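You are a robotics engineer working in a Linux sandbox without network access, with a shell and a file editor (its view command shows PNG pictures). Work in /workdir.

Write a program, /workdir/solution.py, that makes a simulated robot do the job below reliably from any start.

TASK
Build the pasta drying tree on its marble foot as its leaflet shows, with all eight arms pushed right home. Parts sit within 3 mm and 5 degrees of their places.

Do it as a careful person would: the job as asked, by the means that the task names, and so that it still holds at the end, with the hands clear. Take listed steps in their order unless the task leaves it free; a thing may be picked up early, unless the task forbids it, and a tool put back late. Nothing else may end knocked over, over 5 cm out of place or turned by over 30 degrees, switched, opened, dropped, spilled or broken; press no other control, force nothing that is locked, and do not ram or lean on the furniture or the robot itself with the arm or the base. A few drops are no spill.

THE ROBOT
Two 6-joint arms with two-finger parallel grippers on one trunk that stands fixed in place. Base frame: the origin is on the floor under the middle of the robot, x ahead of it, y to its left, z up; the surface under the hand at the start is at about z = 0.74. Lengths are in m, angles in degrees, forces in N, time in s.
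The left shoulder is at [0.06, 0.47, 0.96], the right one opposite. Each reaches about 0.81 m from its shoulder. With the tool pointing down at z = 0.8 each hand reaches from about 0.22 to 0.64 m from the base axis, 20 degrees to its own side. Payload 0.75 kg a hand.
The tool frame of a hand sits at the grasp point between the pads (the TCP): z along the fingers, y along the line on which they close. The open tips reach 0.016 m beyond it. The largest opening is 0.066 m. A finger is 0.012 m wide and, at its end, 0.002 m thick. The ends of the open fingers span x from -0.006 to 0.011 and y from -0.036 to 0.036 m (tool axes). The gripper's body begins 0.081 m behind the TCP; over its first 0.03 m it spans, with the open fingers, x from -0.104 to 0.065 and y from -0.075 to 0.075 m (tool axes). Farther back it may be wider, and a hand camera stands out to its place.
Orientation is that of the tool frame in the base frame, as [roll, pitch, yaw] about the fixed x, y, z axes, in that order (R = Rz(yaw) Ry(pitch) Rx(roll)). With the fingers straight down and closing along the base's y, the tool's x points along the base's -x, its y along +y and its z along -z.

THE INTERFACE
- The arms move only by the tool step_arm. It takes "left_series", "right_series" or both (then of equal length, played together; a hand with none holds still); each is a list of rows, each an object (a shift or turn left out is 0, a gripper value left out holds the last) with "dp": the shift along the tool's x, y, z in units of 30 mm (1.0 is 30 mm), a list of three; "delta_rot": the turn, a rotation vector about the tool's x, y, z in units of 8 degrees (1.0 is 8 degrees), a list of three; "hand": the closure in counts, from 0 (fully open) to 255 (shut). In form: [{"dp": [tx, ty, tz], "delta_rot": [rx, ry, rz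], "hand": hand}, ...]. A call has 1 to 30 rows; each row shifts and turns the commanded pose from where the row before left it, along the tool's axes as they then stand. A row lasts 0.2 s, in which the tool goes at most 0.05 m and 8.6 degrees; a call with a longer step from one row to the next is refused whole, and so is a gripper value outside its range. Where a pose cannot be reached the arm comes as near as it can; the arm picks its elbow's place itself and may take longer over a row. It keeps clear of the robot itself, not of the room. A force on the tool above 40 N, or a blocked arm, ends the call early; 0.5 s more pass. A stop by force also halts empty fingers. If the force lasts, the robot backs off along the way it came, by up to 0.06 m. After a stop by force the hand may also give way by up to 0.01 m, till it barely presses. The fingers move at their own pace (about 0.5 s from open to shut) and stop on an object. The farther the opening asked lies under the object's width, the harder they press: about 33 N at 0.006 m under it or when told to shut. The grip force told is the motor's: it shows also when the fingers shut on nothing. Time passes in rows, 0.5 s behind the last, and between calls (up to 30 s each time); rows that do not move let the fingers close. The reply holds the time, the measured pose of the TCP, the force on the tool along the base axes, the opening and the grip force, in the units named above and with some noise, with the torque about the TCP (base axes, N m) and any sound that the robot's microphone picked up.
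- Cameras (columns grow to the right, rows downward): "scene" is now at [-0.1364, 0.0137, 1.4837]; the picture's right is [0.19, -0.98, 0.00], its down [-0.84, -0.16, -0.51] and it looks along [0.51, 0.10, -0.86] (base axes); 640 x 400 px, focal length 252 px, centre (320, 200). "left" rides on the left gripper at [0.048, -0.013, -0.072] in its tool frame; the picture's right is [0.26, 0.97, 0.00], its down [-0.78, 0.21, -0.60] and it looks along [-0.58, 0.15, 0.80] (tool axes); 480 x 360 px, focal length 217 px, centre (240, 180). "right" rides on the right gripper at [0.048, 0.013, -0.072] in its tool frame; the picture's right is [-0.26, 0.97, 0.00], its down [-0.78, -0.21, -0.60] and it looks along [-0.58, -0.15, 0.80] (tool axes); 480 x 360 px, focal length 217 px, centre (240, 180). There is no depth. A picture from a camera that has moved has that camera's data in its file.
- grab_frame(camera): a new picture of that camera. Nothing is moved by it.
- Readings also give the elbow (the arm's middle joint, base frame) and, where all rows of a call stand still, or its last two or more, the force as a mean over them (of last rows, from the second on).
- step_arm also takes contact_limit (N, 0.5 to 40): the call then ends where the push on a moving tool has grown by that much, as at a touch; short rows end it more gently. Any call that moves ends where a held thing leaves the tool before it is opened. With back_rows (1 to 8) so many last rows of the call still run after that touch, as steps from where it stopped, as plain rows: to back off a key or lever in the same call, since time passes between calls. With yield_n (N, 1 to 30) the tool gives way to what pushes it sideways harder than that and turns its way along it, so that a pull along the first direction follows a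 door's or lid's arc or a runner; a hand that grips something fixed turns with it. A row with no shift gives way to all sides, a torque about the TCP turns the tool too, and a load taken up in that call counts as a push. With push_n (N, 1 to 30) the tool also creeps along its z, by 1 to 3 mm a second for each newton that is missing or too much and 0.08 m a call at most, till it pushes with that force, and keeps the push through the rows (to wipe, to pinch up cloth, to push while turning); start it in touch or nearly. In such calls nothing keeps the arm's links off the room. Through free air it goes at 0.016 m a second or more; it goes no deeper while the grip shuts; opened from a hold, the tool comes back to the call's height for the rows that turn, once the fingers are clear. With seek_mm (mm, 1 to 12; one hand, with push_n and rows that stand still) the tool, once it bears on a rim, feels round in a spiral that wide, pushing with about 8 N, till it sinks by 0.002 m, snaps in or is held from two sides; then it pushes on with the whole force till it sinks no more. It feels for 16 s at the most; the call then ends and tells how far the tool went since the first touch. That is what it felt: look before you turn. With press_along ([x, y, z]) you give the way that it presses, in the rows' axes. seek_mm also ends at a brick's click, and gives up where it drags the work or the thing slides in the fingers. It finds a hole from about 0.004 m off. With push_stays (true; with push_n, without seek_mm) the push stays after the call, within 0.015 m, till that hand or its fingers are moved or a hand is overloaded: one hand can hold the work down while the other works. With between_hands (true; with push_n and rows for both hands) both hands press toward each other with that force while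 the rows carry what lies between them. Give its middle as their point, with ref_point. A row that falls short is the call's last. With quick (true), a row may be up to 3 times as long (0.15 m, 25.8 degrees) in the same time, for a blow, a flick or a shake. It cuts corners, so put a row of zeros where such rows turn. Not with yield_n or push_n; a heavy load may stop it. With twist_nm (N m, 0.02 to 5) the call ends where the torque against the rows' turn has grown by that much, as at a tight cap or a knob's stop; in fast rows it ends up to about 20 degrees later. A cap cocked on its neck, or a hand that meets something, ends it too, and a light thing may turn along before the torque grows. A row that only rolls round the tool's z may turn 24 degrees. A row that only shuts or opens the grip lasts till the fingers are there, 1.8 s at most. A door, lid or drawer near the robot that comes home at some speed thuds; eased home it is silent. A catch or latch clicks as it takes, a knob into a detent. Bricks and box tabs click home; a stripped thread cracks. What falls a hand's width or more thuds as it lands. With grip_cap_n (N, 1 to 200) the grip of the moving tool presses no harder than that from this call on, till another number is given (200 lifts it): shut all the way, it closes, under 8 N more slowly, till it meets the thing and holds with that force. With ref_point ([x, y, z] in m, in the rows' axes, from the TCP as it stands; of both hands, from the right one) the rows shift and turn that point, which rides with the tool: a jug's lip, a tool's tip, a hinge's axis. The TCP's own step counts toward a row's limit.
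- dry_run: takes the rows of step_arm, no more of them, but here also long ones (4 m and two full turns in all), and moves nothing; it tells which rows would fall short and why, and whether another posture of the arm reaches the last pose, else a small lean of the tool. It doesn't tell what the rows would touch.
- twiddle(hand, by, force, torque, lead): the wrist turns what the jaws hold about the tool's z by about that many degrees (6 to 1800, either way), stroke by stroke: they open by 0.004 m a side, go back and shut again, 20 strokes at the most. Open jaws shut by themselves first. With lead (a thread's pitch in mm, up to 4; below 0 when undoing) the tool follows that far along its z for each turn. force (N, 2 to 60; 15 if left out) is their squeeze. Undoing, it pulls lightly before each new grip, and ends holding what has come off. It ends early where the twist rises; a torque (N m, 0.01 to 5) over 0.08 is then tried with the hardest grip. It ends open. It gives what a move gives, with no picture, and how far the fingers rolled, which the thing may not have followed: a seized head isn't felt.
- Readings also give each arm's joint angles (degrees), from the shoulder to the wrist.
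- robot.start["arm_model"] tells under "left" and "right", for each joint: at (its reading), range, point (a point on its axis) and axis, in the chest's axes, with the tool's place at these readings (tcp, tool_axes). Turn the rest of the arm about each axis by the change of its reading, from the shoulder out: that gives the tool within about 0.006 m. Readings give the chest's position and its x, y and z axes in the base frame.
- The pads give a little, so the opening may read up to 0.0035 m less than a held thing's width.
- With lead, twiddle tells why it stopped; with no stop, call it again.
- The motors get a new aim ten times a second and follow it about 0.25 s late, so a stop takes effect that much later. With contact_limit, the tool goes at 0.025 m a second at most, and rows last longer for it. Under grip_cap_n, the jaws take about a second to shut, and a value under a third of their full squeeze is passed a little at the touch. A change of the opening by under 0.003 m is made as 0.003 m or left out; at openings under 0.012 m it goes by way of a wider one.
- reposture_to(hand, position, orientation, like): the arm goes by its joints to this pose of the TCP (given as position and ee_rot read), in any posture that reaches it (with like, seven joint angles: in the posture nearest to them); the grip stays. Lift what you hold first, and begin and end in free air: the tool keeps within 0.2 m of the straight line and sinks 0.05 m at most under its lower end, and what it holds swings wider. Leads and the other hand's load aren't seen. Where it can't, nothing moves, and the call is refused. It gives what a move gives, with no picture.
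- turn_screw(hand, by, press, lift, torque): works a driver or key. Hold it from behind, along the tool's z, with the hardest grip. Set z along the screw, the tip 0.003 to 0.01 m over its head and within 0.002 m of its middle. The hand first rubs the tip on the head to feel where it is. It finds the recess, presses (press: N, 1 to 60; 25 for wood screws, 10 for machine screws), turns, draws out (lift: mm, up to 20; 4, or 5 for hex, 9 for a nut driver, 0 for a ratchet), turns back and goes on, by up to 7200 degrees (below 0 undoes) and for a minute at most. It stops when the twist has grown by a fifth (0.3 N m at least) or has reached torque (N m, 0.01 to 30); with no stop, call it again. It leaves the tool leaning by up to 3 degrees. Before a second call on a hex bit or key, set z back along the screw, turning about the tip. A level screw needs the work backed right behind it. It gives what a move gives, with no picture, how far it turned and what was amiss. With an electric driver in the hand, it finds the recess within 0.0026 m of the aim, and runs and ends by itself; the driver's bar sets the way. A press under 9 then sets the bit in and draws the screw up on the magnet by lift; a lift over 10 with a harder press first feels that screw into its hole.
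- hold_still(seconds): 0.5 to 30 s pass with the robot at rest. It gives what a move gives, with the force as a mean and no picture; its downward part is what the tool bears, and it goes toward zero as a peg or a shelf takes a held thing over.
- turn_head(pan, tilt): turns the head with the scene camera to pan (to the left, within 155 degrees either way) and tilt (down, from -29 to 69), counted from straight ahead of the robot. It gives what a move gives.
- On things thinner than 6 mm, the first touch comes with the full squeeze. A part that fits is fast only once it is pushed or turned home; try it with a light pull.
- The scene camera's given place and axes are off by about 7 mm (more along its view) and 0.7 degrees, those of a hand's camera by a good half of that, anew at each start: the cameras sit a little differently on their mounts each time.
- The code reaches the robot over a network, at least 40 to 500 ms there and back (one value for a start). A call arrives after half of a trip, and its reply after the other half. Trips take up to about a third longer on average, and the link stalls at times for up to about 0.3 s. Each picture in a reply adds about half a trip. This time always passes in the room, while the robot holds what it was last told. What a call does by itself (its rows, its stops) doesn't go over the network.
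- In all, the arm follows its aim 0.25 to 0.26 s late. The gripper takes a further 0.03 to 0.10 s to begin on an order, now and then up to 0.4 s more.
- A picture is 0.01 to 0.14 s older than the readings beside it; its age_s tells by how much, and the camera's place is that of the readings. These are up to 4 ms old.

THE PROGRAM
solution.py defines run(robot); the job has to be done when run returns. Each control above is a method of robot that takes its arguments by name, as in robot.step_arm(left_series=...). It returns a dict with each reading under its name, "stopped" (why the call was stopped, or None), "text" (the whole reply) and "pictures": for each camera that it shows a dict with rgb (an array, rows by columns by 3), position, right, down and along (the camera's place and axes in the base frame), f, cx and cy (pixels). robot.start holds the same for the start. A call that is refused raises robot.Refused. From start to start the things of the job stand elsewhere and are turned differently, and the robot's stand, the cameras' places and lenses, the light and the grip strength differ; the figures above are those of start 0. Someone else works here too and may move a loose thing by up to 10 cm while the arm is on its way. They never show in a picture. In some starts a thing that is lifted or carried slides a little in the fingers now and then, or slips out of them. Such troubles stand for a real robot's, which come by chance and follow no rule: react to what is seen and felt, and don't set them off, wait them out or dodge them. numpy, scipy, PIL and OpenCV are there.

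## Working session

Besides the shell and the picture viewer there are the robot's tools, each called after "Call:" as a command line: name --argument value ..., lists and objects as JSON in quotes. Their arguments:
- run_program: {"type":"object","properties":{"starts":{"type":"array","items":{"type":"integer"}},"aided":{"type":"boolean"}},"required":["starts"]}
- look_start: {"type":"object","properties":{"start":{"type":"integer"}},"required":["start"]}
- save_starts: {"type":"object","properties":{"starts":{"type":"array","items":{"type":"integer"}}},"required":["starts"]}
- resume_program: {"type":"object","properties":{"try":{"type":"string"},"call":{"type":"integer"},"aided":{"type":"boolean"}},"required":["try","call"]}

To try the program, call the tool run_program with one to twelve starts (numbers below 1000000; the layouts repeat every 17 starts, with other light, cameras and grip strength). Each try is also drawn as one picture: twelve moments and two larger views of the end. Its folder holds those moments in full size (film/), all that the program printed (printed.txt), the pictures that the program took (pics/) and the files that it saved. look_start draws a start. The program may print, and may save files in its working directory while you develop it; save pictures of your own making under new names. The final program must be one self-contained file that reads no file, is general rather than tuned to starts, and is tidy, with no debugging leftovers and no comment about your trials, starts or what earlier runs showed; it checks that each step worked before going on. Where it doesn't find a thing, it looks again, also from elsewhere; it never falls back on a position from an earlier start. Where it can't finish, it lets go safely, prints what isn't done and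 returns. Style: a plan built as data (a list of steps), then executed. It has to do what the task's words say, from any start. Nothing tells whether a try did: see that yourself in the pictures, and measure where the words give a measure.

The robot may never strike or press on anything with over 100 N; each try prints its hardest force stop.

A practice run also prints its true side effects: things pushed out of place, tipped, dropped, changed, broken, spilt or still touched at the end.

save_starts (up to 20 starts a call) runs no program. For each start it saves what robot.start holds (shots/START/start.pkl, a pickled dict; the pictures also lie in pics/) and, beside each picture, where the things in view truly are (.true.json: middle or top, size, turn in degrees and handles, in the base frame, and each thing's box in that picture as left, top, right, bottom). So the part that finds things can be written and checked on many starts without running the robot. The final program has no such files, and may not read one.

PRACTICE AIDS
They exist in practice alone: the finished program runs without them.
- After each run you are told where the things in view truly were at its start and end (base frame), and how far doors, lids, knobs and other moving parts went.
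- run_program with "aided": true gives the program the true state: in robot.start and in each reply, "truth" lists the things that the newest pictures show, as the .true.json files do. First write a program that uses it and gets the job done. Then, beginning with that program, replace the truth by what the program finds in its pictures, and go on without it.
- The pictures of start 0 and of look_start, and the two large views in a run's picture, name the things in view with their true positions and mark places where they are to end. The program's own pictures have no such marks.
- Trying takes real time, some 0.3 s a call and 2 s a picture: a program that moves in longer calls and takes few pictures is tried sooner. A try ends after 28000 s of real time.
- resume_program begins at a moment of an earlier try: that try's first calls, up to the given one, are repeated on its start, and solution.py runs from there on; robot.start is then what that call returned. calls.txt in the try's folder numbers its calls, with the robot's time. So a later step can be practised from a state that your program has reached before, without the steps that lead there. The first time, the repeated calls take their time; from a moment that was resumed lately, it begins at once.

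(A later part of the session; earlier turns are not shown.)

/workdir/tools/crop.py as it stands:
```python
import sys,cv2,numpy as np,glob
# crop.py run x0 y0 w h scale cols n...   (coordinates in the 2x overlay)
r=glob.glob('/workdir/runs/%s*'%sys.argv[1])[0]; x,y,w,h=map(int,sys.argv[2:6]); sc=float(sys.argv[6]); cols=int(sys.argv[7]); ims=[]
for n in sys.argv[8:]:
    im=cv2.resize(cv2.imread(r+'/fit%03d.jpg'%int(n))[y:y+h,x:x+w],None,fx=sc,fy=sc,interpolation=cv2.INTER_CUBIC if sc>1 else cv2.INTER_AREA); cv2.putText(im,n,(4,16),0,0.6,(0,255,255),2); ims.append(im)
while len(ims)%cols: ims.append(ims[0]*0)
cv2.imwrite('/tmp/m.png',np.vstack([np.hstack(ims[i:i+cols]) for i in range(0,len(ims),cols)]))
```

Call:
run_program --starts '[2,7,8,9,10,11,12,13,14,15,16,0]' --aided true

```text
start 2: the program ran to its end; ended at 1780 s after 833 calls; force stops 0; side effects: none; picture: runs/023_start2/film.png
truly, at the start (base frame, m): marble foot middle [0.437, 0.084, 0.76], turned -116.0 degrees; tall column middle [0.584, 0.178, 0.812], turned -52.0 degrees; dark hub middle [0.422, 0.321, 0.765], turned 42.0 degrees; short spacer middle [0.498, 0.39, 0.767], turned -93.0 degrees; teal hub middle [0.546, 0.29, 0.765], turned 43.0 degrees; ball finial middle [0.4, 0.226, 0.766], turned 70.0 degrees; drying arm middle [0.352, -0.114, 0.761], turned 0.0 degrees; drying arm middle [0.386, -0.123, 0.761], turned 0.0 degrees; drying arm middle [0.419, -0.133, 0.761], turned 0.0 degrees; drying arm middle [0.453, -0.142, 0.761], turned 0.0 degrees; drying arm middle [0.487, -0.152, 0.761], turned 0.0 degrees; drying arm middle [0.521, -0.161, 0.761], turned 0.0 degrees; drying arm middle [0.554, -0.171, 0.761], turned 0.0 degrees; drying arm middle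 [0.588, -0.18, 0.761], turned 0.0 degrees; arm rest middle [0.47, -0.147, 0.75], turned -106.0 degrees
truly, at the end (base frame, m): marble foot middle [0.443, 0.088, 0.76], turned -35.0 degrees; tall column middle [0.443, 0.088, 0.838], turned 54.0 degrees; dark hub middle [0.443, 0.088, 0.921], turned 53.0 degrees; short spacer middle [0.443, 0.088, 0.959], turned -39.0 degrees; teal hub middle [0.443, 0.088, 0.997], turned 141.0 degrees; ball finial middle [0.351, 0.319, 0.766], turned -119.0 degrees; drying arm middle [0.322, -0.106, 0.745], turned -30.0 degrees; drying arm middle [0.433, 0.169, 0.919], turned -83.0 degrees; drying arm middle [0.363, 0.077, 0.919], turned 8.0 degrees; drying arm middle [0.455, 0.007, 0.919], turned 98.0 degrees; drying arm middle [0.505, 0.035, 0.995], turned 141.0 degrees; drying arm middle [0.496, 0.15, 0.995], turned -130.0 degrees; drying arm middle [0.381, 0.141, 0.995], turned -41.0 degrees
[137] trouble (push arm 1 of 4 home in the dark hub): the arm 7 does not go into its fit
[148] trouble (push arm 1 of 4 home in the dark hub): the arm 7 lay awkwardly in the hand
[202] trouble (push arm 2 of 4 home in the dark hub): the arm 7 slipped from the right hand
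[373] trouble (put the teal hub on the spacer): the teal hub slipped from the left hand
[545] trouble (push arm 3 of 4 home in the teal hub): the arm 1 does not go into its fit
[562] trouble (push arm 3 of 4 home in the teal hub): the arm 1 does not go into its fit
[650] trouble (push arm 4 of 4 home in the teal hub): the arm 7 could not be taken as it lay
[678] trouble (push arm 4 of 4 home in the teal hub): the arm 7 could not be taken as it lay
[704] trouble (push arm 4 of 4 home in the teal hub): the arm 7 could not be taken as it lay
[731] trouble (push arm 4 of 4 home in the teal hub): the arm 7 could not be taken as it lay
[747] trouble (push arm 4 of 4 home in the teal hub): the finial was not seen where it should be
[776] trouble (push arm 4 of 4 home in the teal hub): the arm 7 could not be taken as it lay
[805] trouble (push arm 4 of 4 home in the teal hub): the arm 7 could not be taken as it lay
[832] trouble (push arm 4 of 4 home in the teal hub): the arm 7 could not be taken as it lay
[833] not done: push arm 4 of 4 home in the teal hub
[833] calls 833 pics 200 cpu 160

start 7: the program ran to its end; ended at 1278 s after 580 calls; force stops 0; side effects: none; picture: runs/023_start7/film.png
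truly, at the start (base frame, m): marble foot middle [0.32, -0.057, 0.76], turned -83.0 degrees; tall column middle [0.38, 0.242, 0.812], turned -6.0 degrees; dark hub middle [0.277, 0.326, 0.765], turned 88.0 degrees; short spacer middle [0.498, 0.088, 0.767], turned 150.0 degrees; teal hub middle [0.331, 0.13, 0.765], turned 128.0 degrees; ball finial middle [0.238, 0.121, 0.766], turned -81.0 degrees; drying arm middle [0.248, -0.308, 0.761], turned 0.0 degrees; drying arm middle [0.283, -0.31, 0.761], turned 0.0 degrees; drying arm middle [0.318, -0.313, 0.761], turned 0.0 degrees; drying arm middle [0.353, -0.316, 0.761], turned 0.0 degrees; drying arm middle [0.388, -0.319, 0.761], turned 0.0 degrees; drying arm middle [0.423, -0.321, 0.761], turned 0.0 degrees; drying arm middle [0.458, -0.324, 0.761], turned 0.0 degrees; drying arm middle [0.492, -0.327, 0.761], turned 0.0 degrees; arm rest middle [0.37, -0.317, 0.75], turned -94.0 degrees; leaflet middle [0.651, 0.16, 0.873], turned 90.0 degrees
truly, at the end (base frame, m): marble foot middle [0.329, -0.052, 0.76], turned 40.0 degrees; tall column middle [0.329, -0.052, 0.838], turned 129.0 degrees; dark hub middle [0.329, -0.052, 0.921], turned -141.0 degrees; short spacer middle [0.329, -0.052, 0.959], turned -142.0 degrees; teal hub middle [0.329, -0.052, 0.997], turned 127.0 degrees; ball finial middle [0.329, -0.053, 1.034], turned -53.0 degrees; drying arm middle [0.41, -0.059, 0.919], turned 90.0 degrees; drying arm middle [0.336, 0.029, 0.919], turned -95.0 degrees; drying arm middle [0.248, -0.046, 0.919], turned -6.0 degrees; drying arm middle [0.322, -0.134, 0.919], turned 84.0 degrees; drying arm middle [0.377, -0.118, 0.995], turned 126.0 degrees; drying arm middle [0.395, -0.005, 0.995], turned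 -144.0 degrees; drying arm middle [0.282, 0.013, 0.995], turned -54.0 degrees; drying arm middle [0.263, -0.1, 0.995], turned 36.0 degrees; arm rest middle [0.378, -0.318, 0.75], turned -94.0 degrees
[580] calls 580 pics 134 cpu 80

start 8: the program ran to its end; ended at 1220 s after 596 calls; force stops 0; side effects: none; picture: runs/023_start8/film.png
truly, at the start (base frame, m): marble foot middle [0.385, -0.126, 0.76], turned -154.0 degrees; tall column middle [0.524, 0.3, 0.812], turned -17.0 degrees; dark hub middle [0.325, 0.267, 0.765], turned 166.0 degrees; short spacer middle [0.514, 0.115, 0.767], turned -25.0 degrees; teal hub middle [0.515, 0.028, 0.765], turned 176.0 degrees; ball finial middle [0.509, 0.225, 0.766], turned -60.0 degrees; drying arm middle [0.318, -0.359, 0.761], turned 0.0 degrees; drying arm middle [0.353, -0.36, 0.761], turned 0.0 degrees; drying arm middle [0.388, -0.361, 0.761], turned 0.0 degrees; drying arm middle [0.423, -0.361, 0.761], turned 0.0 degrees; drying arm middle [0.458, -0.362, 0.761], turned 0.0 degrees; drying arm middle [0.493, -0.363, 0.761], turned 0.0 degrees; drying arm middle [0.528, -0.363, 0.761], turned 0.0 degrees; drying arm middle [0.563, -0.364, 0.761], turned 0.0 degrees; arm rest middle [0.44, -0.362, 0.75], turned -91.0 degrees; leaflet middle [0.699, -0.27, 0.873], turned -90.0 degrees
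truly, at the end (base frame, m): marble foot middle [0.352, -0.061, 0.76], turned -52.0 degrees; tall column middle [0.352, -0.061, 0.838], turned -52.0 degrees; dark hub middle [0.352, -0.061, 0.921], turned -51.0 degrees; short spacer middle [0.352, -0.061, 0.959], turned -142.0 degrees; teal hub middle [0.352, -0.061, 0.997], turned -142.0 degrees; ball finial middle [0.353, -0.06, 1.034], turned -142.0 degrees; drying arm middle [0.433, -0.067, 0.919], turned 175.0 degrees; drying arm middle [0.359, 0.021, 0.919], turned -95.0 degrees; drying arm middle [0.271, -0.054, 0.919], turned -5.0 degrees; drying arm middle [0.346, -0.142, 0.919], turned 85.0 degrees; drying arm middle [0.401, -0.125, 0.995], turned 127.0 degrees; drying arm middle [0.416, -0.01, 0.995], turned -142.0 degrees; drying arm middle [0.301, 0.003, 0.995], turned -51.0 degrees; drying arm middle [0.288, -0.11, 0.995], turned 37.0 degrees; arm rest middle [0.447, -0.363, 0.75], turned -91.0 degrees
[596] calls 596 pics 131 cpu 73

start 9: the program ran to its end; ended at 1284 s after 666 calls; force stops 0; side effects: none; picture: runs/023_start9/film.png
truly, at the start (base frame, m): marble foot middle [0.528, -0.201, 0.76], turned 156.0 degrees; tall column middle [0.541, -0.041, 0.812], turned -84.0 degrees; dark hub middle [0.578, 0.095, 0.765], turned -117.0 degrees; short spacer middle [0.43, 0.268, 0.767], turned -32.0 degrees; teal hub middle [0.46, 0.118, 0.765], turned -74.0 degrees; ball finial middle [0.635, 0.296, 0.766], turned 76.0 degrees; drying arm middle [0.365, -0.41, 0.761], turned 0.0 degrees; drying arm middle [0.4, -0.411, 0.761], turned 0.0 degrees; drying arm middle [0.435, -0.412, 0.761], turned 0.0 degrees; drying arm middle [0.47, -0.413, 0.761], turned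 0.0 degrees; drying arm middle [0.505, -0.415, 0.761], turned 0.0 degrees; drying arm middle [0.54, -0.416, 0.761], turned 0.0 degrees; drying arm middle [0.575, -0.417, 0.761], turned 0.0 degrees; drying arm middle [0.61, -0.418, 0.761], turned 0.0 degrees; arm rest middle [0.488, -0.414, 0.75], turned -92.0 degrees; leaflet middle [0.799, -0.32, 0.873], turned -90.0 degrees
truly, at the end (base frame, m): marble foot middle [0.43, -0.004, 0.76], turned -41.0 degrees; tall column middle [0.43, -0.004, 0.838], turned 48.0 degrees; dark hub middle [0.43, -0.004, 0.921], turned -41.0 degrees; short spacer middle [0.43, -0.004, 0.959], turned 139.0 degrees; teal hub middle [0.43, -0.004, 0.997], turned 138.0 degrees; ball finial middle [0.43, -0.004, 1.034], turned 49.0 degrees; drying arm middle [0.513, 0.004, 0.919], turned -175.0 degrees; drying arm middle [0.422, 0.078, 0.919], turned -85.0 degrees; drying arm middle [0.349, -0.012, 0.919], turned 5.0 degrees; drying arm middle [0.438, -0.085, 0.919], turned 95.0 degrees; drying arm middle [0.49, -0.059, 0.995], turned 138.0 degrees; drying arm middle [0.485, 0.056, 0.995], turned -132.0 degrees; drying arm middle [0.37, 0.051, 0.995], turned -42.0 degrees; drying arm middle [0.375, -0.064, 0.995], turned 48.0 degrees; arm rest middle [0.496, -0.415, 0.75], turned -92.0 degrees
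[89] trouble (bring the foot within reach): the foot slipped from the right hand
[319] trouble (push arm 3 of 4 home in the dark hub): the arm 8 does not go into its fit
[666] calls 666 pics 148 cpu 84

start 10: the program ran to its end; ended at 1258 s after 614 calls; force stops 0; side effects: none; picture: runs/023_start10/film.png
truly, at the start (base frame, m): marble foot middle [0.592, 0.084, 0.76], turned 7.0 degrees; tall column middle [0.539, 0.215, 0.812], turned -3.0 degrees; dark hub middle [0.43, 0.099, 0.765], turned -98.0 degrees; short spacer middle [0.591, 0.31, 0.767], turned -44.0 degrees; teal hub middle [0.686, 0.382, 0.765], turned 150.0 degrees; ball finial middle [0.488, 0.406, 0.766], turned 172.0 degrees; drying arm middle [0.457, -0.254, 0.761], turned 0.0 degrees; drying arm middle [0.491, -0.262, 0.761], turned 0.0 degrees; drying arm middle [0.525, -0.269, 0.761], turned 0.0 degrees; drying arm middle [0.559, -0.276, 0.761], turned 0.0 degrees; drying arm middle [0.594, -0.283, 0.761], turned 0.0 degrees; drying arm middle [0.628, -0.29, 0.761], turned 0.0 degrees; drying arm middle [0.662, -0.297, 0.761], turned 0.0 degrees; drying arm middle [0.696, -0.304, 0.761], turned 0.0 degrees
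truly, at the end (base frame, m): marble foot middle [0.489, 0.063, 0.76], turned 147.0 degrees; tall column middle [0.489, 0.063, 0.838], turned 147.0 degrees; dark hub middle [0.489, 0.063, 0.921], turned -33.0 degrees; short spacer middle [0.489, 0.063, 0.959], turned -33.0 degrees; teal hub middle [0.488, 0.063, 0.997], turned 147.0 degrees; ball finial middle [0.489, 0.063, 1.034], turned -123.0 degrees; drying arm middle [0.568, 0.082, 0.919], turned -167.0 degrees; drying arm middle [0.47, 0.142, 0.919], turned -77.0 degrees; drying arm middle [0.41, 0.044, 0.919], turned 13.0 degrees; drying arm middle [0.508, -0.016, 0.919], turned 103.0 degrees; drying arm middle [0.556, 0.018, 0.995], turned 146.0 degrees; drying arm middle [0.534, 0.13, 0.995], turned -124.0 degrees; drying arm middle [0.421, 0.109, 0.995], turned -34.0 degrees; drying arm middle [0.444, -0.004, 0.995], turned 143.0 degrees
[55] trouble (bring the foot within reach): the foot slipped from the left hand
[66] trouble (bring the foot within reach): the foot was not seen where it should be
[78] trouble (bring the foot within reach): the foot slipped from the left hand
[614] calls 614 pics 140 cpu 82

start 11: the program ran to its end; ended at 1304 s after 661 calls; force stops 0; side effects: none; picture: runs/023_start11/film.png
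truly, at the start (base frame, m): marble foot middle [0.411, -0.083, 0.76], turned -102.0 degrees; tall column middle [0.493, 0.049, 0.812], turned 121.0 degrees; dark hub middle [0.562, 0.122, 0.765], turned 3.0 degrees; short spacer middle [0.4, 0.31, 0.767], turned 59.0 degrees; teal hub middle [0.374, 0.121, 0.765], turned -41.0 degrees; ball finial middle [0.44, 0.23, 0.766], turned -104.0 degrees; drying arm middle [0.314, -0.283, 0.761], turned 0.0 degrees; drying arm middle [0.349, -0.283, 0.761], turned 0.0 degrees; drying arm middle [0.384, -0.282, 0.761], turned 0.0 degrees; drying arm middle [0.419, -0.281, 0.761], turned 0.0 degrees; drying arm middle [0.454, -0.281, 0.761], turned 0.0 degrees; drying arm middle [0.489, -0.28, 0.761], turned 0.0 degrees; drying arm middle [0.524, -0.279, 0.761], turned 0.0 degrees; drying arm middle [0.559, -0.279, 0.761], turned 0.0 degrees; arm rest middle [0.437, -0.281, 0.75], turned -89.0 degrees; leaflet middle [0.742, -0.224, 0.873], turned -90.0 degrees
truly, at the end (base frame, m): marble foot middle [0.395, -0.034, 0.76], turned 42.0 degrees; tall column middle [0.395, -0.034, 0.838], turned -48.0 degrees; dark hub middle [0.395, -0.034, 0.921], turned 133.0 degrees; short spacer middle [0.395, -0.034, 0.959], turned 133.0 degrees; teal hub middle [0.395, -0.034, 0.997], turned -47.0 degrees; ball finial middle [0.396, -0.034, 1.034], turned -47.0 degrees; drying arm middle [0.476, -0.035, 0.919], turned 178.0 degrees; drying arm middle [0.397, 0.048, 0.919], turned -92.0 degrees; drying arm middle [0.314, -0.033, 0.919], turned -2.0 degrees; drying arm middle [0.394, -0.115, 0.919], turned 88.0 degrees; drying arm middle [0.449, -0.095, 0.995], turned 132.0 degrees; drying arm middle [0.456, 0.02, 0.995],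 turned -138.0 degrees; drying arm middle [0.341, 0.026, 0.995], turned -48.0 degrees; drying arm middle [0.336, -0.089, 0.995], turned 43.0 degrees
[247] trouble (push arm 3 of 4 home in the dark hub): the arm 8 does not go into its fit
[421] trouble (push arm 1 of 4 home in the teal hub): the arm 2 does not go into its fit
[488] trouble (push arm 2 of 4 home in the teal hub): the arm 6 does not go into its fit
[599] trouble (push arm 4 of 4 home in the teal hub): the arm 3 does not go into its fit
[661] calls 661 pics 144 cpu 83

start 12: the program ran to its end; ended at 1412 s after 738 calls; force stops 0; side effects: none; picture: runs/023_start12/film.png
truly, at the start (base frame, m): marble foot middle [0.461, -0.118, 0.76], turned -67.0 degrees; tall column middle [0.403, 0.245, 0.812], turned 57.0 degrees; dark hub middle [0.336, 0.034, 0.765], turned -96.0 degrees; short spacer middle [0.313, 0.148, 0.767], turned 9.0 degrees; teal hub middle [0.31, -0.142, 0.765], turned -15.0 degrees; ball finial middle [0.452, 0.103, 0.766], turned -171.0 degrees; drying arm middle [0.282, -0.427, 0.761], turned 0.0 degrees; drying arm middle [0.314, -0.414, 0.761], turned 0.0 degrees; drying arm middle [0.346, -0.4, 0.761], turned 0.0 degrees; drying arm middle [0.379, -0.387, 0.761], turned 0.0 degrees; drying arm middle [0.411, -0.373, 0.761], turned 0.0 degrees; drying arm middle [0.443, -0.36, 0.761], turned 0.0 degrees; drying arm middle [0.476, -0.347, 0.761], turned 0.0 degrees; drying arm middle [0.508, -0.333, 0.761], turned 0.0 degrees; arm rest middle [0.395, -0.38, 0.75], turned -68.0 degrees; leaflet middle [0.716, -0.326, 0.873], turned -89.0 degrees
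truly, at the end (base frame, m): marble foot middle [0.383, -0.045, 0.76], turned 41.0 degrees; tall column middle [0.382, -0.045, 0.838], turned 41.0 degrees; dark hub middle [0.383, -0.045, 0.921], turned 130.0 degrees; short spacer middle [0.383, -0.045, 0.959], turned 130.0 degrees; teal hub middle [0.383, -0.045, 0.997], turned 40.0 degrees; ball finial middle [0.383, -0.045, 1.034], turned -50.0 degrees; drying arm middle [0.464, -0.05, 0.919], turned 176.0 degrees; drying arm middle [0.387, 0.036, 0.919], turned -94.0 degrees; drying arm middle [0.321, -0.097, 0.995], turned 40.0 degrees; drying arm middle [0.301, -0.041, 0.919], turned -4.0 degrees; drying arm middle [0.378, -0.127, 0.919], turned 86.0 degrees; drying arm middle [0.434, -0.108, 0.995], turned 130.0 degrees; drying arm middle [0.444, 0.008, 0.995], turned -140.0 degrees; drying arm middle [0.331, 0.018, 0.995], turned -50.0 degrees; arm rest middle [0.397, -0.38, 0.75], turned -68.0 degrees
[228] trouble (push arm 1 of 4 home in the dark hub): the arm 5 does not go into its fit
[611] trouble (push arm 4 of 4 home in the teal hub): the arm 7 was not seen where it should be
[644] trouble (push arm 4 of 4 home in the teal hub): the arm 7 does not go into its fit
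[668] trouble (push arm 4 of 4 home in the teal hub): the arm 7 does not go into its fit
[687] trouble (push arm 4 of 4 home in the teal hub): the arm 7 is not quite home
[738] calls 738 pics 171 cpu 98

start 13: the program ran to its end; ended at 1353 s after 616 calls; force stops 0; side effects: pt spacer is still touched; picture: runs/023_start13/film.png
truly, at the start (base frame, m): marble foot middle [0.442, 0.049, 0.76], turned 16.0 degrees; tall column middle [0.532, 0.43, 0.812], turned 176.0 degrees; dark hub middle [0.411, 0.479, 0.765], turned 130.0 degrees; short spacer middle [0.576, 0.068, 0.767], turned 90.0 degrees; teal hub middle [0.438, 0.326, 0.765], turned 13.0 degrees; ball finial middle [0.429, 0.197, 0.766], turned 49.0 degrees; drying arm middle [0.348, -0.18, 0.761], turned 0.0 degrees; drying arm middle [0.382, -0.186, 0.761], turned 0.0 degrees; drying arm middle [0.417, -0.191, 0.761], turned 0.0 degrees; drying arm middle [0.451, -0.197, 0.761], turned 0.0 degrees; drying arm middle [0.486, -0.202, 0.761], turned 0.0 degrees; drying arm middle [0.52, -0.208, 0.761], turned 0.0 degrees; drying arm middle [0.555, -0.213, 0.761], turned 0.0 degrees; drying arm middle [0.59, -0.219, 0.761], turned 0.0 degrees; arm rest middle [0.469, -0.199, 0.75], turned -99.0 degrees
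truly, at the end (base frame, m): marble foot middle [0.446, 0.058, 0.76], turned 92.0 degrees; tall column middle [0.446, 0.058, 0.838], turned -89.0 degrees; dark hub middle [0.446, 0.058, 0.921], turned -179.0 degrees; short spacer middle [0.247, 0.495, 1.062], turned 89.0 degrees; teal hub middle [0.438, 0.326, 0.765], turned 13.0 degrees; ball finial middle [0.339, 0.354, 0.766], turned 89.0 degrees; drying arm middle [0.503, 0.0, 0.919], turned 136.0 degrees; drying arm middle [0.503, 0.116, 0.919], turned -134.0 degrees; drying arm middle [0.388, 0.114, 0.919], turned -44.0 degrees; drying arm middle [0.39, -0.001, 0.919], turned 46.0 degrees; drying arm middle [0.485, -0.203, 0.761], turned -138.0 degrees; drying arm middle [0.52, -0.209, 0.761], turned -137.0 degrees; drying arm middle [0.554, -0.214, 0.761], turned -143.0 degrees; drying arm middle [0.589, -0.22, 0.761], turned -148.0 degrees
[308] trouble (put the spacer on the dark hub): the spacer slipped from the left hand
[342] trouble (put the spacer on the dark hub): the spacer is not to be found
[376] trouble (put the spacer on the dark hub): the spacer is not to be found
[411] trouble (put the spacer on the dark hub): the spacer is not to be found
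[445] trouble (put the spacer on the dark hub): the spacer is not to be found
[479] trouble (put the spacer on the dark hub): the spacer is not to be found
[513] trouble (put the spacer on the dark hub): the spacer is not to be found
[547] trouble (put the spacer on the dark hub): the spacer is not to be found
[581] trouble (put the spacer on the dark hub): the spacer is not to be found
[615] trouble (put the spacer on the dark hub): the spacer is not to be found
[616] not done: put the spacer on the dark hub
[616] calls 616 pics 209 cpu 185

start 14: the program ran to its end; ended at 1449 s after 620 calls; force stops 0; side effects: none; picture: runs/023_start14/film.png
truly, at the start (base frame, m): marble foot middle [0.543, 0.049, 0.76], turned -77.0 degrees; tall column middle [0.46, 0.291, 0.812], turned -79.0 degrees; dark hub middle [0.576, 0.352, 0.765], turned 170.0 degrees; short spacer middle [0.594, 0.257, 0.767], turned -32.0 degrees; teal hub middle [0.478, 0.194, 0.765], turned 51.0 degrees; ball finial middle [0.371, 0.295, 0.766], turned 179.0 degrees; drying arm middle [0.392, -0.175, 0.761], turned 0.0 degrees; drying arm middle [0.424, -0.189, 0.761], turned 0.0 degrees; drying arm middle [0.456, -0.204, 0.761], turned 0.0 degrees; drying arm middle [0.488, -0.218, 0.761], turned 0.0 degrees; drying arm middle [0.52, -0.232, 0.761], turned 0.0 degrees; drying arm middle [0.552, -0.246, 0.761], turned 0.0 degrees; drying arm middle [0.585, -0.26, 0.761], turned 0.0 degrees; drying arm middle [0.617, -0.274, 0.761], turned 0.0 degrees; arm rest middle [0.504, -0.225, 0.75], turned -114.0 degrees
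truly, at the end (base frame, m): marble foot middle [0.516, 0.086, 0.76], turned 61.0 degrees; tall column middle [0.516, 0.086, 0.838], turned 61.0 degrees; dark hub middle [0.516, 0.086, 0.921], turned -28.0 degrees; short spacer middle [0.516, 0.086, 0.959], turned -28.0 degrees; teal hub middle [0.516, 0.086, 0.997], turned -27.0 degrees; ball finial middle [0.516, 0.086, 1.034], turned 152.0 degrees; drying arm middle [0.594, 0.112, 0.919], turned -163.0 degrees; drying arm middle [0.49, 0.164, 0.919], turned -73.0 degrees; drying arm middle [0.438, 0.061, 0.919], turned 17.0 degrees; drying arm middle [0.541, 0.009, 0.919], turned 107.0 degrees; drying arm middle [0.588, 0.048, 0.995], turned 152.0 degrees; drying arm middle [0.554, 0.158, 0.995], turned -118.0 degrees; drying arm middle [0.444, 0.125, 0.995], turned -28.0 degrees; drying arm middle [0.479, 0.014, 0.995], turned 63.0 degrees
[22] trouble (make room for the tree): the spacer was not seen where it should be
[620] calls 620 pics 141 cpu 84

start 15: the program ran to its end; ended at 1191 s after 609 calls; force stops 0; side effects: none; picture: runs/023_start15/film.png
truly, at the start (base frame, m): marble foot middle [0.479, -0.098, 0.76], turned -124.0 degrees; tall column middle [0.558, 0.173, 0.812], turned 100.0 degrees; dark hub middle [0.391, 0.33, 0.765], turned 35.0 degrees; short spacer middle [0.615, 0.067, 0.767], turned 138.0 degrees; teal hub middle [0.535, 0.061, 0.765], turned 120.0 degrees; ball finial middle [0.384, 0.221, 0.766], turned -92.0 degrees; drying arm middle [0.361, -0.363, 0.761], turned 0.0 degrees; drying arm middle [0.395, -0.357, 0.761], turned 0.0 degrees; drying arm middle [0.43, -0.351, 0.761], turned 0.0 degrees; drying arm middle [0.464, -0.344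, 0.761], turned 0.0 degrees; drying arm middle [0.498, -0.338, 0.761], turned 0.0 degrees; drying arm middle [0.533, -0.332, 0.761], turned 0.0 degrees; drying arm middle [0.567, -0.325, 0.761], turned 0.0 degrees; drying arm middle [0.602, -0.319, 0.761], turned 0.0 degrees; arm rest middle [0.481, -0.341, 0.75], turned -79.0 degrees
truly, at the end (base frame, m): marble foot middle [0.443, -0.013, 0.76], turned -42.0 degrees; tall column middle [0.443, -0.013, 0.838], turned 137.0 degrees; dark hub middle [0.443, -0.013, 0.921], turned 47.0 degrees; short spacer middle [0.444, -0.013, 0.959], turned 137.0 degrees; teal hub middle [0.444, -0.013, 0.997], turned -43.0 degrees; ball finial middle [0.444, -0.013, 1.034], turned -43.0 degrees; drying arm middle [0.525, -0.008, 0.919], turned -177.0 degrees; drying arm middle [0.438, 0.068, 0.919], turned -172.0 degrees; drying arm middle [0.362, -0.018, 0.919], turned 3.0 degrees; drying arm middle [0.449, -0.094, 0.919], turned 93.0 degrees; drying arm middle [0.503, -0.068, 0.995], turned 137.0 degrees; drying arm middle [0.498, 0.047, 0.995], turned -133.0 degrees; drying arm middle [0.384, 0.043, 0.995], turned -43.0 degrees; drying arm middle [0.388, -0.072, 0.995], turned 47.0 degrees
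[97] trouble (put the dark hub on the column): the dark hub is turned another way
[161] trouble (push arm 1 of 4 home in the dark hub): the arm 3 does not go into its fit
[609] calls 609 pics 134 cpu 78

start 16: the program ran to its end; ended at 1250 s after 615 calls; force stops 0; side effects: none; picture: runs/023_start16/film.png
truly, at the start (base frame, m): marble foot middle [0.446, 0.03, 0.76], turned 91.0 degrees; tall column middle [0.539, 0.313, 0.812], turned -162.0 degrees; dark hub middle [0.423, 0.214, 0.765], turned 167.0 degrees; short spacer middle [0.338, 0.171, 0.767], turned 78.0 degrees; teal hub middle [0.538, 0.204, 0.765], turned 109.0 degrees; ball finial middle [0.425, 0.326, 0.766], turned 158.0 degrees; drying arm middle [0.324, -0.3, 0.761], turned 0.0 degrees; drying arm middle [0.359, -0.297, 0.761], turned 0.0 degrees; drying arm middle [0.394, -0.294, 0.761], turned 0.0 degrees; drying arm middle [0.429, -0.291, 0.761], turned 0.0 degrees; drying arm middle [0.464, -0.288, 0.761], turned 0.0 degrees; drying arm middle [0.498, -0.285, 0.761], turned 0.0 degrees; drying arm middle [0.533, -0.282, 0.761], turned 0.0 degrees; drying arm middle [0.568, -0.279, 0.761], turned 0.0 degrees; arm rest middle [0.446, -0.29, 0.75], turned -85.0 degrees; leaflet middle [0.699, -0.22, 0.873], turned -90.0 degrees
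truly, at the end (base frame, m): marble foot middle [0.461, 0.023, 0.76], turned -132.0 degrees; tall column middle [0.461, 0.023, 0.838], turned -131.0 degrees; dark hub middle [0.461, 0.023, 0.921], turned -41.0 degrees; short spacer middle [0.461, 0.023, 0.959], turned -41.0 degrees; teal hub middle [0.461, 0.023, 0.997], turned -41.0 degrees; ball finial middle [0.461, 0.022, 1.034], turned -131.0 degrees; drying arm middle [0.542, 0.031, 0.919], turned -175.0 degrees; drying arm middle [0.453, 0.105, 0.919], turned -85.0 degrees; drying arm middle [0.38, 0.015, 0.919], turned 5.0 degrees; drying arm middle [0.469, -0.058, 0.919], turned 95.0 degrees; drying arm middle [0.522, -0.032, 0.995], turned 139.0 degrees; drying arm middle [0.515, 0.083, 0.995], turned -131.0 degrees; drying arm middle [0.4, 0.077, 0.995], turned -41.0 degrees; drying arm middle [0.407, -0.039, 0.995], turned 134.0 degrees
[99] trouble (put the dark hub on the column): the dark hub was not seen where it should be
[348] trouble (put the teal hub on the spacer): the teal hub slipped from the left hand
[354] trouble (put the teal hub on the spacer): the teal hub is turned another way
[572] trouble (bring the foot within reach): neither hand can slide the foot
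[614] trouble (bring the foot within reach): neither hand can slide the foot
[614] trouble (bring the foot within reach): neither hand can slide the foot
[614] trouble (bring the foot within reach): neither hand can slide the foot
[614] trouble (bring the foot within reach): neither hand can slide the foot
[614] trouble (bring the foot within reach): neither hand can slide the foot
[614] trouble (bring the foot within reach): neither hand can slide the foot
[614] trouble (bring the foot within reach): neither hand can slide the foot
[614] trouble (bring the foot within reach): neither hand can slide the foot
[614] trouble (bring the foot within reach): neither hand can slide the foot
[615] not done: bring the foot within reach
[615] calls 615 pics 138 cpu 77

start 0: the program ran to its end; ended at 1189 s after 525 calls; force stops 0; side effects: none; picture: runs/023_start0/film.png
truly, at the start (base frame, m): marble foot middle [0.434, 0.022, 0.76], turned -101.0 degrees; tall column middle [0.329, 0.437, 0.812], turned -178.0 degrees; dark hub middle [0.468, 0.426, 0.765], turned -21.0 degrees; short spacer middle [0.449, 0.294, 0.767], turned -170.0 degrees; teal hub middle [0.396, 0.191, 0.765], turned -13.0 degrees; ball finial middle [0.563, 0.343, 0.766], turned -154.0 degrees; drying arm middle [0.291, -0.246, 0.761], turned -180.0 degrees; drying arm middle [0.326, -0.239, 0.761], turned -180.0 degrees; drying arm middle [0.36, -0.232, 0.761], turned -180.0 degrees; drying arm middle [0.394, -0.226, 0.761], turned -180.0 degrees; drying arm middle [0.429, -0.219, 0.761], turned -180.0 degrees; drying arm middle [0.463, -0.212, 0.761], turned -180.0 degrees; drying arm middle [0.497, -0.206, 0.761], turned -180.0 degrees; drying arm middle [0.532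, -0.199, 0.761], turned -180.0 degrees; arm rest middle [0.411, -0.222, 0.75], turned -79.0 degrees; leaflet middle [0.699, -0.17, 0.873], turned -90.0 degrees
truly, at the end (base frame, m): marble foot middle [0.436, 0.002, 0.76], turned 48.0 degrees; tall column middle [0.436, 0.002, 0.838], turned 48.0 degrees; dark hub middle [0.436, 0.002, 0.921], turned -132.0 degrees; short spacer middle [0.436, 0.002, 0.959], turned -42.0 degrees; teal hub middle [0.436, 0.002, 0.997], turned 137.0 degrees; ball finial middle [0.436, 0.002, 1.034], turned 137.0 degrees; drying arm middle [0.517, 0.008, 0.919], turned -176.0 degrees; drying arm middle [0.43, 0.083, 0.919], turned -86.0 degrees; drying arm middle [0.355, -0.004, 0.919], turned 4.0 degrees; drying arm middle [0.442, -0.079, 0.919], turned 94.0 degrees; drying arm middle [0.496, -0.052, 0.995], turned 137.0 degrees; drying arm middle [0.49, 0.063, 0.995], turned -132.0 degrees; drying arm middle [0.376, 0.057, 0.995], turned -43.0 degrees; drying arm middle [0.381, -0.057, 0.995], turned 47.0 degrees
[525] calls 525 pics 124 cpu 74
```

```bash
cd /workdir; n=$(grep -n "spacer slipped" runs/023_start13/log.txt | cut -d: -f1); sed -n "$((n-14)),$((n+8))p" runs/023_start13/log.txt | cut -c1-200; sed -n '304,310p' runs/023_start13/calls.txt | cut -c1-300; echo; n=$(grep -n "arm 7 does not go" runs/023_start2/log.txt | cut -d: -f1); sed -n "$((n-34)),$((n+110))p" runs/023_start2/log.txt | cut -c1-200
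```

```text
[294 590s]   TURNED -0 -0.3 F [ 3.8 -3.6  0.5] [442.5  57.1 739.9]
[298 594s]  pic 72 left
[298 594s]      track dark hub OK 0.85/223 [ 0.5  0.5 -0.7 -0.2 -0.5  0.4]
[298 594s]      track column OK 1.00/44 [ 0.8  0.1  0.   0.  -0.2 -0.1]
[298 594s]      truth foot [446, 58, 760] y92 t0 | column [446, 58, 838] y-89 t0 | dark hub [446, 58, 921] y-179 t0 | d22 | d22 | d22 | d22
[298 594s] ## done: square up the tree under the dark hub
[300 598s]  pic 73 left
[300 598s]      track spacer OK 0.90/168 [ 0.7 -0.9  0.8 -0.3 -0.2 -0.5]
[301 601s]    settle left 1 [ 2.   0.8 -0.2  0.1  0.1  0.3]
[302 601s]  pic 74 left
[302 601s]      track spacer OK 0.89/167 [-0.5  0.2 -0.3 -0.   0.  -0.2]
[304 604s]    settle left 2 [ 0.9  0.7 -0.1  0.2  0.2  0.1]
[306 607s]   GRASPED left spacer w 33.1 tilt 25 [ 1.8 -0.1  1.2 -0.2  0.2  0.1] q [-25.  21. 131. -55.  26. 113.]
[307 609s]    TEXT step_arm ['stopped in row 7 (left hand): the held thing left the tool; the commanded pose is now the measured one']
[308 610s] ## trouble (put the spacer on the dark hub): the spacer slipped from the left hand
[310 616s]  pic 75 left
[310 616s]      track teal hub OK 0.84/148 [ 1.7 -5.3 -0.3 -0.5 -0.2 -0.2]
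[310 616s]      track finial NO 0.25/114 0.29/115 [334.4 355.4 739.4]
[312 621s]  pic 76 scene
[314 626s]  pic 77 right
[317 633s]  pic 78 left
[320 640s]  pic 79 right
[323 648s]  pic 80 left
304 603.9 s step_arm
305 605.9 s step_arm
306 607.1 s step_arm
307 609.4 s step_arm
308 610.1 s reposture_to
309 616.0 s step_arm
310 616.1 s grab_frame

[104 228s]   TURNED 2 2.4 F [ 4.2 -2.1 -1.5] [440.3  84.3 740. ]
[105 228s]  pic 29 left
[105 228s]      track dark hub OK 0.93/210 0.94/210 [ 0.5  0.6  1.1  0.3 -0.5  3.1]
[108 237s]  pic 30 right
[108 237s]      track arm 7 OK 0.92/163 [0.1 5.2 4.  0.8 0.  0.6]
[109 240s]    settle right 1 [ 1.2 -0.2  0.3  0.   0.2 -0.5]
[110 240s]  pic 31 right
[110 240s]      track arm 7 OK 0.91/164 [-0.9 -1.5  1.5 -0.4  0.  -0. ]
[114 247s]    settle right 4 [ 0.2  0.1 -0.1 -0.   0.  -0.1]
[116 250s]   GRASPED right arm 7 w 8.8 tilt 35 [-0.5  0.   0.2  0.  -0.1  0. ] q [  41.   29.  122.   96.   19. -121.]
[119 260s]  pic 32 left
[119 260s]      track dark hub OK 0.91/211 0.92/211 [ 0.  0.  0.  0. -0.  0.]
[120 260s]  pic 33 right
[120 260s]      track arm 7 OK 0.27/59 0.96/47 [  0.1  -0.   -8.5 -12.7  12.    0.1]
[120 260s]      track column OK 0.76/200 0.77/200 [ 3.5  5.9  4.3  0.8 -0.6 -0.1]
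[120 260s]      track foot OK 0.16/51 0.96/46 [-5.3 -5.3 -3.5 -0.4  0.2 -1.6]
[120 260s]      track dark hub OK 0.92/49 [-1.5 -1.5 -1.9  0.4 -0.5 -0.5]
[121 265s]    settle right 1 [-0.4  1.1  0.7  0.  -0.3  0.3]
[122 265s]  pic 34 left
[122 265s]      track arm 7 OK 0.65/40 0.72/40 [-0.2 -2.4 -2.8 -0.1  0.2 -0.2]
[125 271s]    settle right 2 [ 0.2 -0.2  0.2 -0.3 -0.4  0.1]
[126 271s]  pic 35 right
[126 271s]      track arm 7 OK 0.76/50 0.79/70 [ 0.3 -0.9 -3.1 -4.2  3.8 -1.5]
[126 271s]      track column OK 0.83/199 [ 6.3  3.1  3.5  0.4 -0.5  1.4]
[126 271s]      track foot OK 0.17/30 0.93/28 [-5.3 -4.5 -1.  -0.3  0.  -0.7]
[128 275s]    settle right 2 [-1.2  1.3  0.4  0.1 -0.2  0.4]
[129 275s]  pic 36 right
[129 275s]      track arm 7 OK 0.78/51 0.88/48 [-0.1 -0.7 -0.2 -0.1 -0.2 -0.6]
[129 275s]      track column OK 0.84/167 [ 3.5  2.1  0.3 -0.1  0.3  0.4]
[129 275s]      track foot OK 0.94/17 [-0.1 -0.3 -1.5 -0.4  0.3  0.3]
[129 275s]      track dark hub OK 0.93/29 [-0.2  0.3 -0.6  0.  -0.   0.1]
[133 282s]    settle right 4 [-1.7  1.2  0.2  0.3  0.3  0.2]
[134 284s]    push right [-4.9 -1.8 -9.2 -0.6  0.7  0.4] F [-16.9 -19.7   2.2] other [3.9 4.1 0.4] dq10 [  1   2   9 -19  -1  20] [-1  1 -1  1 -1 -1] off [ 8.9 -4.3 26.5]
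[135 289s]    rock right [-3.6 -0.7 -7.1 -0.4  0.9  0.2] F [-12.9 -16.1   4. ] other [0.5 0.5 0.2] dq10 [ 1  2  4 -6 -5 10] [ 1  1 -1  1 -1 -1] off [ 7.  -4.8 25.4]
[137 292s] ## trouble (push arm 1 of 4 home in the dark hub): the arm 7 does not go into its fit
[137 292s]   SET DOWN arm 7 [358.2 -92.  761. ]
[141 308s]  pic 37 right
[141 308s]      track arm 7 OK 0.52/81 0.90/90 [ 0.   1.3  5.  13.  -3.8  0.8]
[143 313s]    settle right 2 [ 0.3 -0.2 -0.2  0.   0.1 -0.1]
[144 314s]    push right [ 0.9  2.4  2.5  0.6 -0.1 -0.3] F [-8.1 -6.2  9.1] other [-0. -0.  0.] dq10 [ 2 -1 -1 10  2 -4] [ 1  1 -1  1  1 -1] off 
[148 319s]  pic 38 right
[148 319s]      track arm 7 OK 0.98/164 [-1.  -0.3  1.5 -0.9  0.1  0.6]
[148 319s] ## trouble (push arm 1 of 4 home in the dark hub): the arm 7 lay awkwardly in the hand
[150 324s]  pic 39 right
[150 324s]      track arm 8 OK 0.98/164 [-0.9 -1.  -0.2  0.   0.1 -0.1]
[151 326s]    settle right 1 [-0.7 -0.1 -0.2  0.1  0.4 -0.1]
[152 326s]  pic 40 right
[152 326s]      track arm 8 OK 0.98/164 [-0.5 -0.9  0.2 -0.1  0.1 -0. ]
[154 330s]    settle right 2 [ 0.3 -0.4 -0.1  0.   0.  -0.2]
[156 334s]   GRASPED right arm 8 w 8.8 tilt 35 [ 1.2  0.  -0.1 -0.  -0.   0. ] q [  36.   31.  117.   83.   21. -111.]
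[159 343s]  pic 41 left
[159 343s]      track dark hub OK 0.84/224 0.87/223 [-0.2 -0.1  0.3 -0.8  0.4 -0.3]
[160 343s]  pic 42 right
[160 343s]      track arm 8 OK 0.96/57 0.98/56 [ 0.3  0.2  0.   0.9 -0.9  0.4]
[160 343s]      track column OK 0.82/187 [ 1.7  2.1  2.3  0.3 -0.4  0. ]
[160 343s]      track dark hub OK 0.89/46 [-0.5 -0.1 -2.1  0.1 -0.2 -0.1]
[160 343s]      track foot OK 0.35/23 0.95/22 [-3.5 -3.4  0.1  0.   0.  -1.1]
[161 347s]    settle right 1 [ 0.  -1.2 -0.8 -0.   0.1 -0. ]
[162 347s]  pic 43 left
[162 347s]      track arm 8 NO 0.63/41 0.66/41 [374.5  14.8 954.2]
[163 350s]    settle right 1 [-0.3 -0.3 -1.  -0.   0.  -0.1]
[164 350s]  pic 44 left
[164 350s]      track arm 8 OK 0.64/58 0.66/58 [-0.4 -1.3 -0.2  0.1 -0.  -0. ]
[166 354s]    settle right 1 [-0.4  0.1 -1.7 -0.2 -0.   0. ]
[167 354s]  pic 45 right
[167 354s]      track arm 8 OK 1.00/93 1.00/93 [ 0.8  0.4  0.1  0.4 -0.5 -0.3]
[167 354s]      track column OK 0.72/116 0.82/98 [-0.2 -1.1 -0.8 -0.1  0.1 -0.4]
[167 354s]      track foot OK 0.81/36 [ 0.1  0.2  0.5  0.1  0.  -0.3]
[167 354s]      track dark hub OK 0.87/52 [-0.3  0.4 -0.3 -0.1  0.  -0. ]
[168 357s]    settle right 1 [-0.4  0.5  0.3 -0.1  0.   0.1]
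[169 358s]    push right [-0.5  0.3  0.   0.   0.1  0.3] F [-10.  -14.8  -1.2] other [0. 0. 0.] dq10 [-1  0  0  6  0 -7] [-1  1 -1  1  1 -1] off [-0.1 -0.2 16.2]
[170 360s]    push right [-0.6  0.4  0.   0.1  0.2  0.2] F [-10.5 -15.4  -1.5] other [0. 0. 0.] dq10 [-1  0  0  6  0 -6] [-1  1 -1  1  1 -1] off [-0.1 -0.4 10.1]
[171 362s]    push right [-1.8 -0.2 -0.7 -0.2  0.3  0.1] F [-12.7 -19.   -1.4] other [ 1.7  1.7 -0.3] dq10 [ 0 -1  0  5  3 -4] [-1  1 -1  1  1 -1] off [-0.2 -1.3 -0.3]
[172 362s]  pic 46 right
[172 362s]      track arm 8 OK 0.98/81 0.99/81 [ 0.2  0.   0.1  0.5 -0.5 -0.1]
[172 362s]      track dark hub NO 0.71/31 0.71/31 [443.2  88.7 896.7]
[172 362s]   PRESSED arm 8 [-0.4 -1.2 -0.3  0.2  0.3 -0.2]
[176 368s]  pic 47 right
[176 368s]      track dark hub OK 0.92/140 [ 0.5  0.   0.5  0.   0.  -0.2]
[176 368s]      track arm 8 OK 0.99/134 [ 1.4  2.4  1.4 -0.5  0.7 -0.5]
[176 368s]   PROUD arm 8 -2.9 [ 0.8 -0.5 -2.9  0.4  1.  -0.2] foot [440, 87, 760] y-177 t0 | column [440, 87, 839] y-88 t0 | dark hub [440, 88, 923] y-89 t1 | d22
[176 368s] ## done: push arm 1 of 4 home in the dark hub
[183 388s]  pic 48 left
[183 388s]      track dark hub OK 0.91/253 0.90/251 [ 6.8  7.   0.  -0.8  0.7  1.2]
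[183 388s]      track column OK 1.00/69 [ 1.1  0.3  0.2 -0.5 -0.  -0.1]
[183 388s]      truth foot [440, 87, 760] y-177 t0 | column [440, 87, 838] y-88 t0 | dark hub [440, 87, 921] y-89 t0 | d22
[185 393s]    settle left 2 [-0.3 -0.7  0.2 -0.2 -0.1 -0.1]
[187 396s]   GRASPED left dark hub w 55.7 tilt 40 [-1.2  0.   0.5 -0.  -0.1 -0. ] q [-57.  25.  90.  42.  51. -86.]
[190 416s]   TURNED -95 -92.7 F [-8.9  4.4 -4. ] [441.5  85.1 739.9]
[191 418s]   TURNED 2 2.6 F [ 4.5 -2.9 -0.4] [441.5  85.1 739.9]
[192 418s]  pic 49 left
[192 418s]      track dark hub OK 0.88/198 0.88/198 [ 0.6  1.4  0.3  1.2 -0.8  3.2]
[194 424s]  pic 50 right
[194 424s]      track arm 7 OK 0.85/164 [-0.   0.8 -1.9 -0.5 -1.   0.4]
[195 426s]    settle right 1 [-0.6  0.3 -0.2 -0.1  0.2  0.2]
[196 426s]  pic 51 right
[196 426s]      track arm 7 OK 0.89/164 [ 0.  -0.7 -0.3  0.3  0.1 -0. ]
[197 429s]    settle right 1 [ 0.   0.6  0.1  0.1  0.1 -0.1]
[199 432s]   GRASPED right arm 7 w 8.8 tilt 15 [ 1.1 -0.   0.1 -0.   0.2 -0. ] q [ 47.  30. 109.  13.  28. -35.]
[201 438s]    TEXT step_arm ['stopped in row 8 (right hand): the held thing left the tool; the commanded pose is now the measured one']
[202 439s] ## trouble (push arm 2 of 4 home in the dark hub): the arm 7 slipped from the right hand
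[205 446s]  pic 52 right
[205 446s]      track arm 6 OK 1.00/164 [-0.6  1.1  1.5  0.2  0.1  0. ]
[206 449s]    settle right 1 [ 0.5  0.3  0.9 -0.  -0.1 -0.1]
[207 449s]  pic 53 right
[207 449s]      track arm 6 OK 0.98/164 [-0.7 -0.8 -0.5 -0.1  0.1  0. ]
[208 452s]    settle right 1 [ 0.3 -0.3  0.2 -0.1 -0.  -0.2]
[210 455s]   GRASPED right arm 6 w 8.8 tilt 35 [1.9 0.  0.6 0.  0.3 0. ] q [  32.   33.  112.   74.   24. -106.]
[213 464s]  pic 54 left
[213 464s]      track dark hub OK 0.88/201 0.88/201 [ 0.1 -0.   0.  -0.  -0.   0.1]
[214 464s]  pic 55 right
[214 464s]      track arm 6 OK 0.95/57 0.98/56 [ 1.6  1.2  1.7  0.6 -0.6  0.2]
[214 464s]      track column OK 0.78/184 0.88/162 [ 4.8  5.6  4.9  0.8 -0.9 -0.9]
[214 464s]      track dark hub OK 0.84/49 [-0.7 -0.6 -3.6  0.3 -0.5 -0.3]
[214 464s]      track foot NO 0.18/28 0.49/73 [446.3  90.5 739.9]
[215 469s]    settle right 1 [ 1.1 -1.3 -0.4 -0.1 -0.   0. ]
[216 469s]  pic 56 left
[216 469s]      track arm 6 OK 0.75/40 0.78/40 [-2.6 -1.5 -0.4  0.6 -0.7  0. ]
[218 473s]    settle right 1 [ 0.3  0.3 -0.8 -0.1 -0.1  0.2]
[219 473s]  pic 57 right
[219 473s]      track arm 6 OK 0.88/95 0.99/93 [ 0.9  0.8  0.5  0.1 -0.1 -0.1]
[219 473s]      track foot OK 0.38/37 0.94/36 [-4.7 -5.5 -0.9 -0.2  0.   0. ]
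[219 473s]      track column OK 0.74/85 0.80/113 [ 1.2  0.5 -0.6 -0.8  0.6 -0. ]
[219 473s]      track dark hub OK 0.82/49 [ 0.  -0.1  0.6 -0.  -0.1  0. ]
[220 476s]    settle right 1 [-0.3 -0.1 -0.8 -0.2 -0.1  0.1]
[221 477s]    push right [-3.  -0.9 -4.3 -0.5  0.4  0.1] F [-13.2 -18.8  -1.4] other [2.2 1.8 0.3] dq10 [ 2  1  3  2  3 -1] [-1  1 -1  1  1 -1] off [ 3.9 -2.6 21.5]
[222 482s]    rock right [-0.5 -0.2 -1.3  0.1  0.   0.1] F [ -8.3 -16.   -2.2] other [-1.3 -1.1  0.1] dq10 [ 0  0  3  2 -4 -2] [ 1  1 -1 -1  1  1] off [ 1.7 -0.7 17.6]
[223 484s]    push right [-1.   0.5 -0.4  0.2  0.1  0.2] F [ -9.6 -14.4  -2.7] other [-0.1 -0.1 -0. ] dq10 [ 0  0  2  5 -3 -5] [-1  1 -1  1  1 -1] off [ 0.9 -1.2 11.3]
[224 486s]    push right [-3.3 -1.  -0.1 -0.1  0.4  0.1] F [-17.  -24.5   1.4] other [3.2 3.3 0. ] dq10 [ 1 -4  5  5  2 -3] [-1  1 -1  1  1 -1] off [ 0.  -3.2  4.5]
[225 490s]    rock right [-0.2 -0.4 -1.1  0.2  0.5 -0.4] F [ -9.4 -16.2  -0.8] other [-3.1 -3.  -0.3] dq10 [0 0 0 4 1 3] [ 1  1 -1  1  1  1] off [ 0.7 -0.6 -2.2]
[226 492s]    push right [-2.6 -0.8 -0.4 -0.2  0.2  0.4] F [-14.1 -20.6   0.2] other [1.1 1.2 0. ] dq10 [ 0 -3  4  5  1 -7] [-1  1 -1  1  1 -1] off [ 0.  -1.5 -2.8]
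[227 497s]    rock right [-1.2 -0.4 -0.9 -0.1  0.5 -0.1] F [-11.6 -20.4  -0.2] other [-0.3 -0.3 -0. ] dq10 [ 0  0 -1  6  5 -2] [ 1  1 -1  1  1  1] off [ 0.3 -1.3 -4.4]
[228 497s]  pic 58 right
[228 497s]      track arm 6 OK 0.88/78 1.00/82 [-2.5 -2.8  1.7  1.  -1.   0. ]
[228 497s]      track dark hub OK 0.92/24 [-0.5  0.8  0.8  0.1  0.1  0. ]
[228 497s]   PRESSED arm 6 [-0.6 -0.5 -0.3  0.4  1.  -0.2]
[232 502s]  pic 59 right
[232 502s]      track dark hub OK 0.88/119 [-0.2 -0.1 -0.4  0.1  0.1 -0.2]
[232 502s]      track arm 6 OK 0.99/134 [ 1.   2.9  1.7 -0.4  1.  -1. ]
[232 502s]   PROUD arm 6 -3.1 [ 0.6 -0.9 -3.1  0.8  0.9 -0.4] foot [442, 89, 760] y95 t0 | column [442, 89, 839] y-176 t0 | dark hub [443, 90, 922] y-178 t0 | d22 | d22
[232 502s] ## done: push arm 2 of 4 home in the dark hub
[239 523s]  pic 60 left
[239 523s]      track dark hub OK 0.89/236 [ 3.6  1.9  1.8 -0.2  0.1  1.4]
[239 523s]      track column OK 1.00/67 [ 0.1  0.1 -0.   0.1  0.   0.1]
[239 523s]      truth foot [442, 89, 760] y95 t0 | column [442, 89, 838] y-176 t0 | dark hub [442, 89, 921] y-177 t0 | d22 | d22
```

```bash
cd /workdir && python tools/crop.py 023_start2 0 0 960 720 0.9 2 33 34 35 36
```

```text
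(no output)
```

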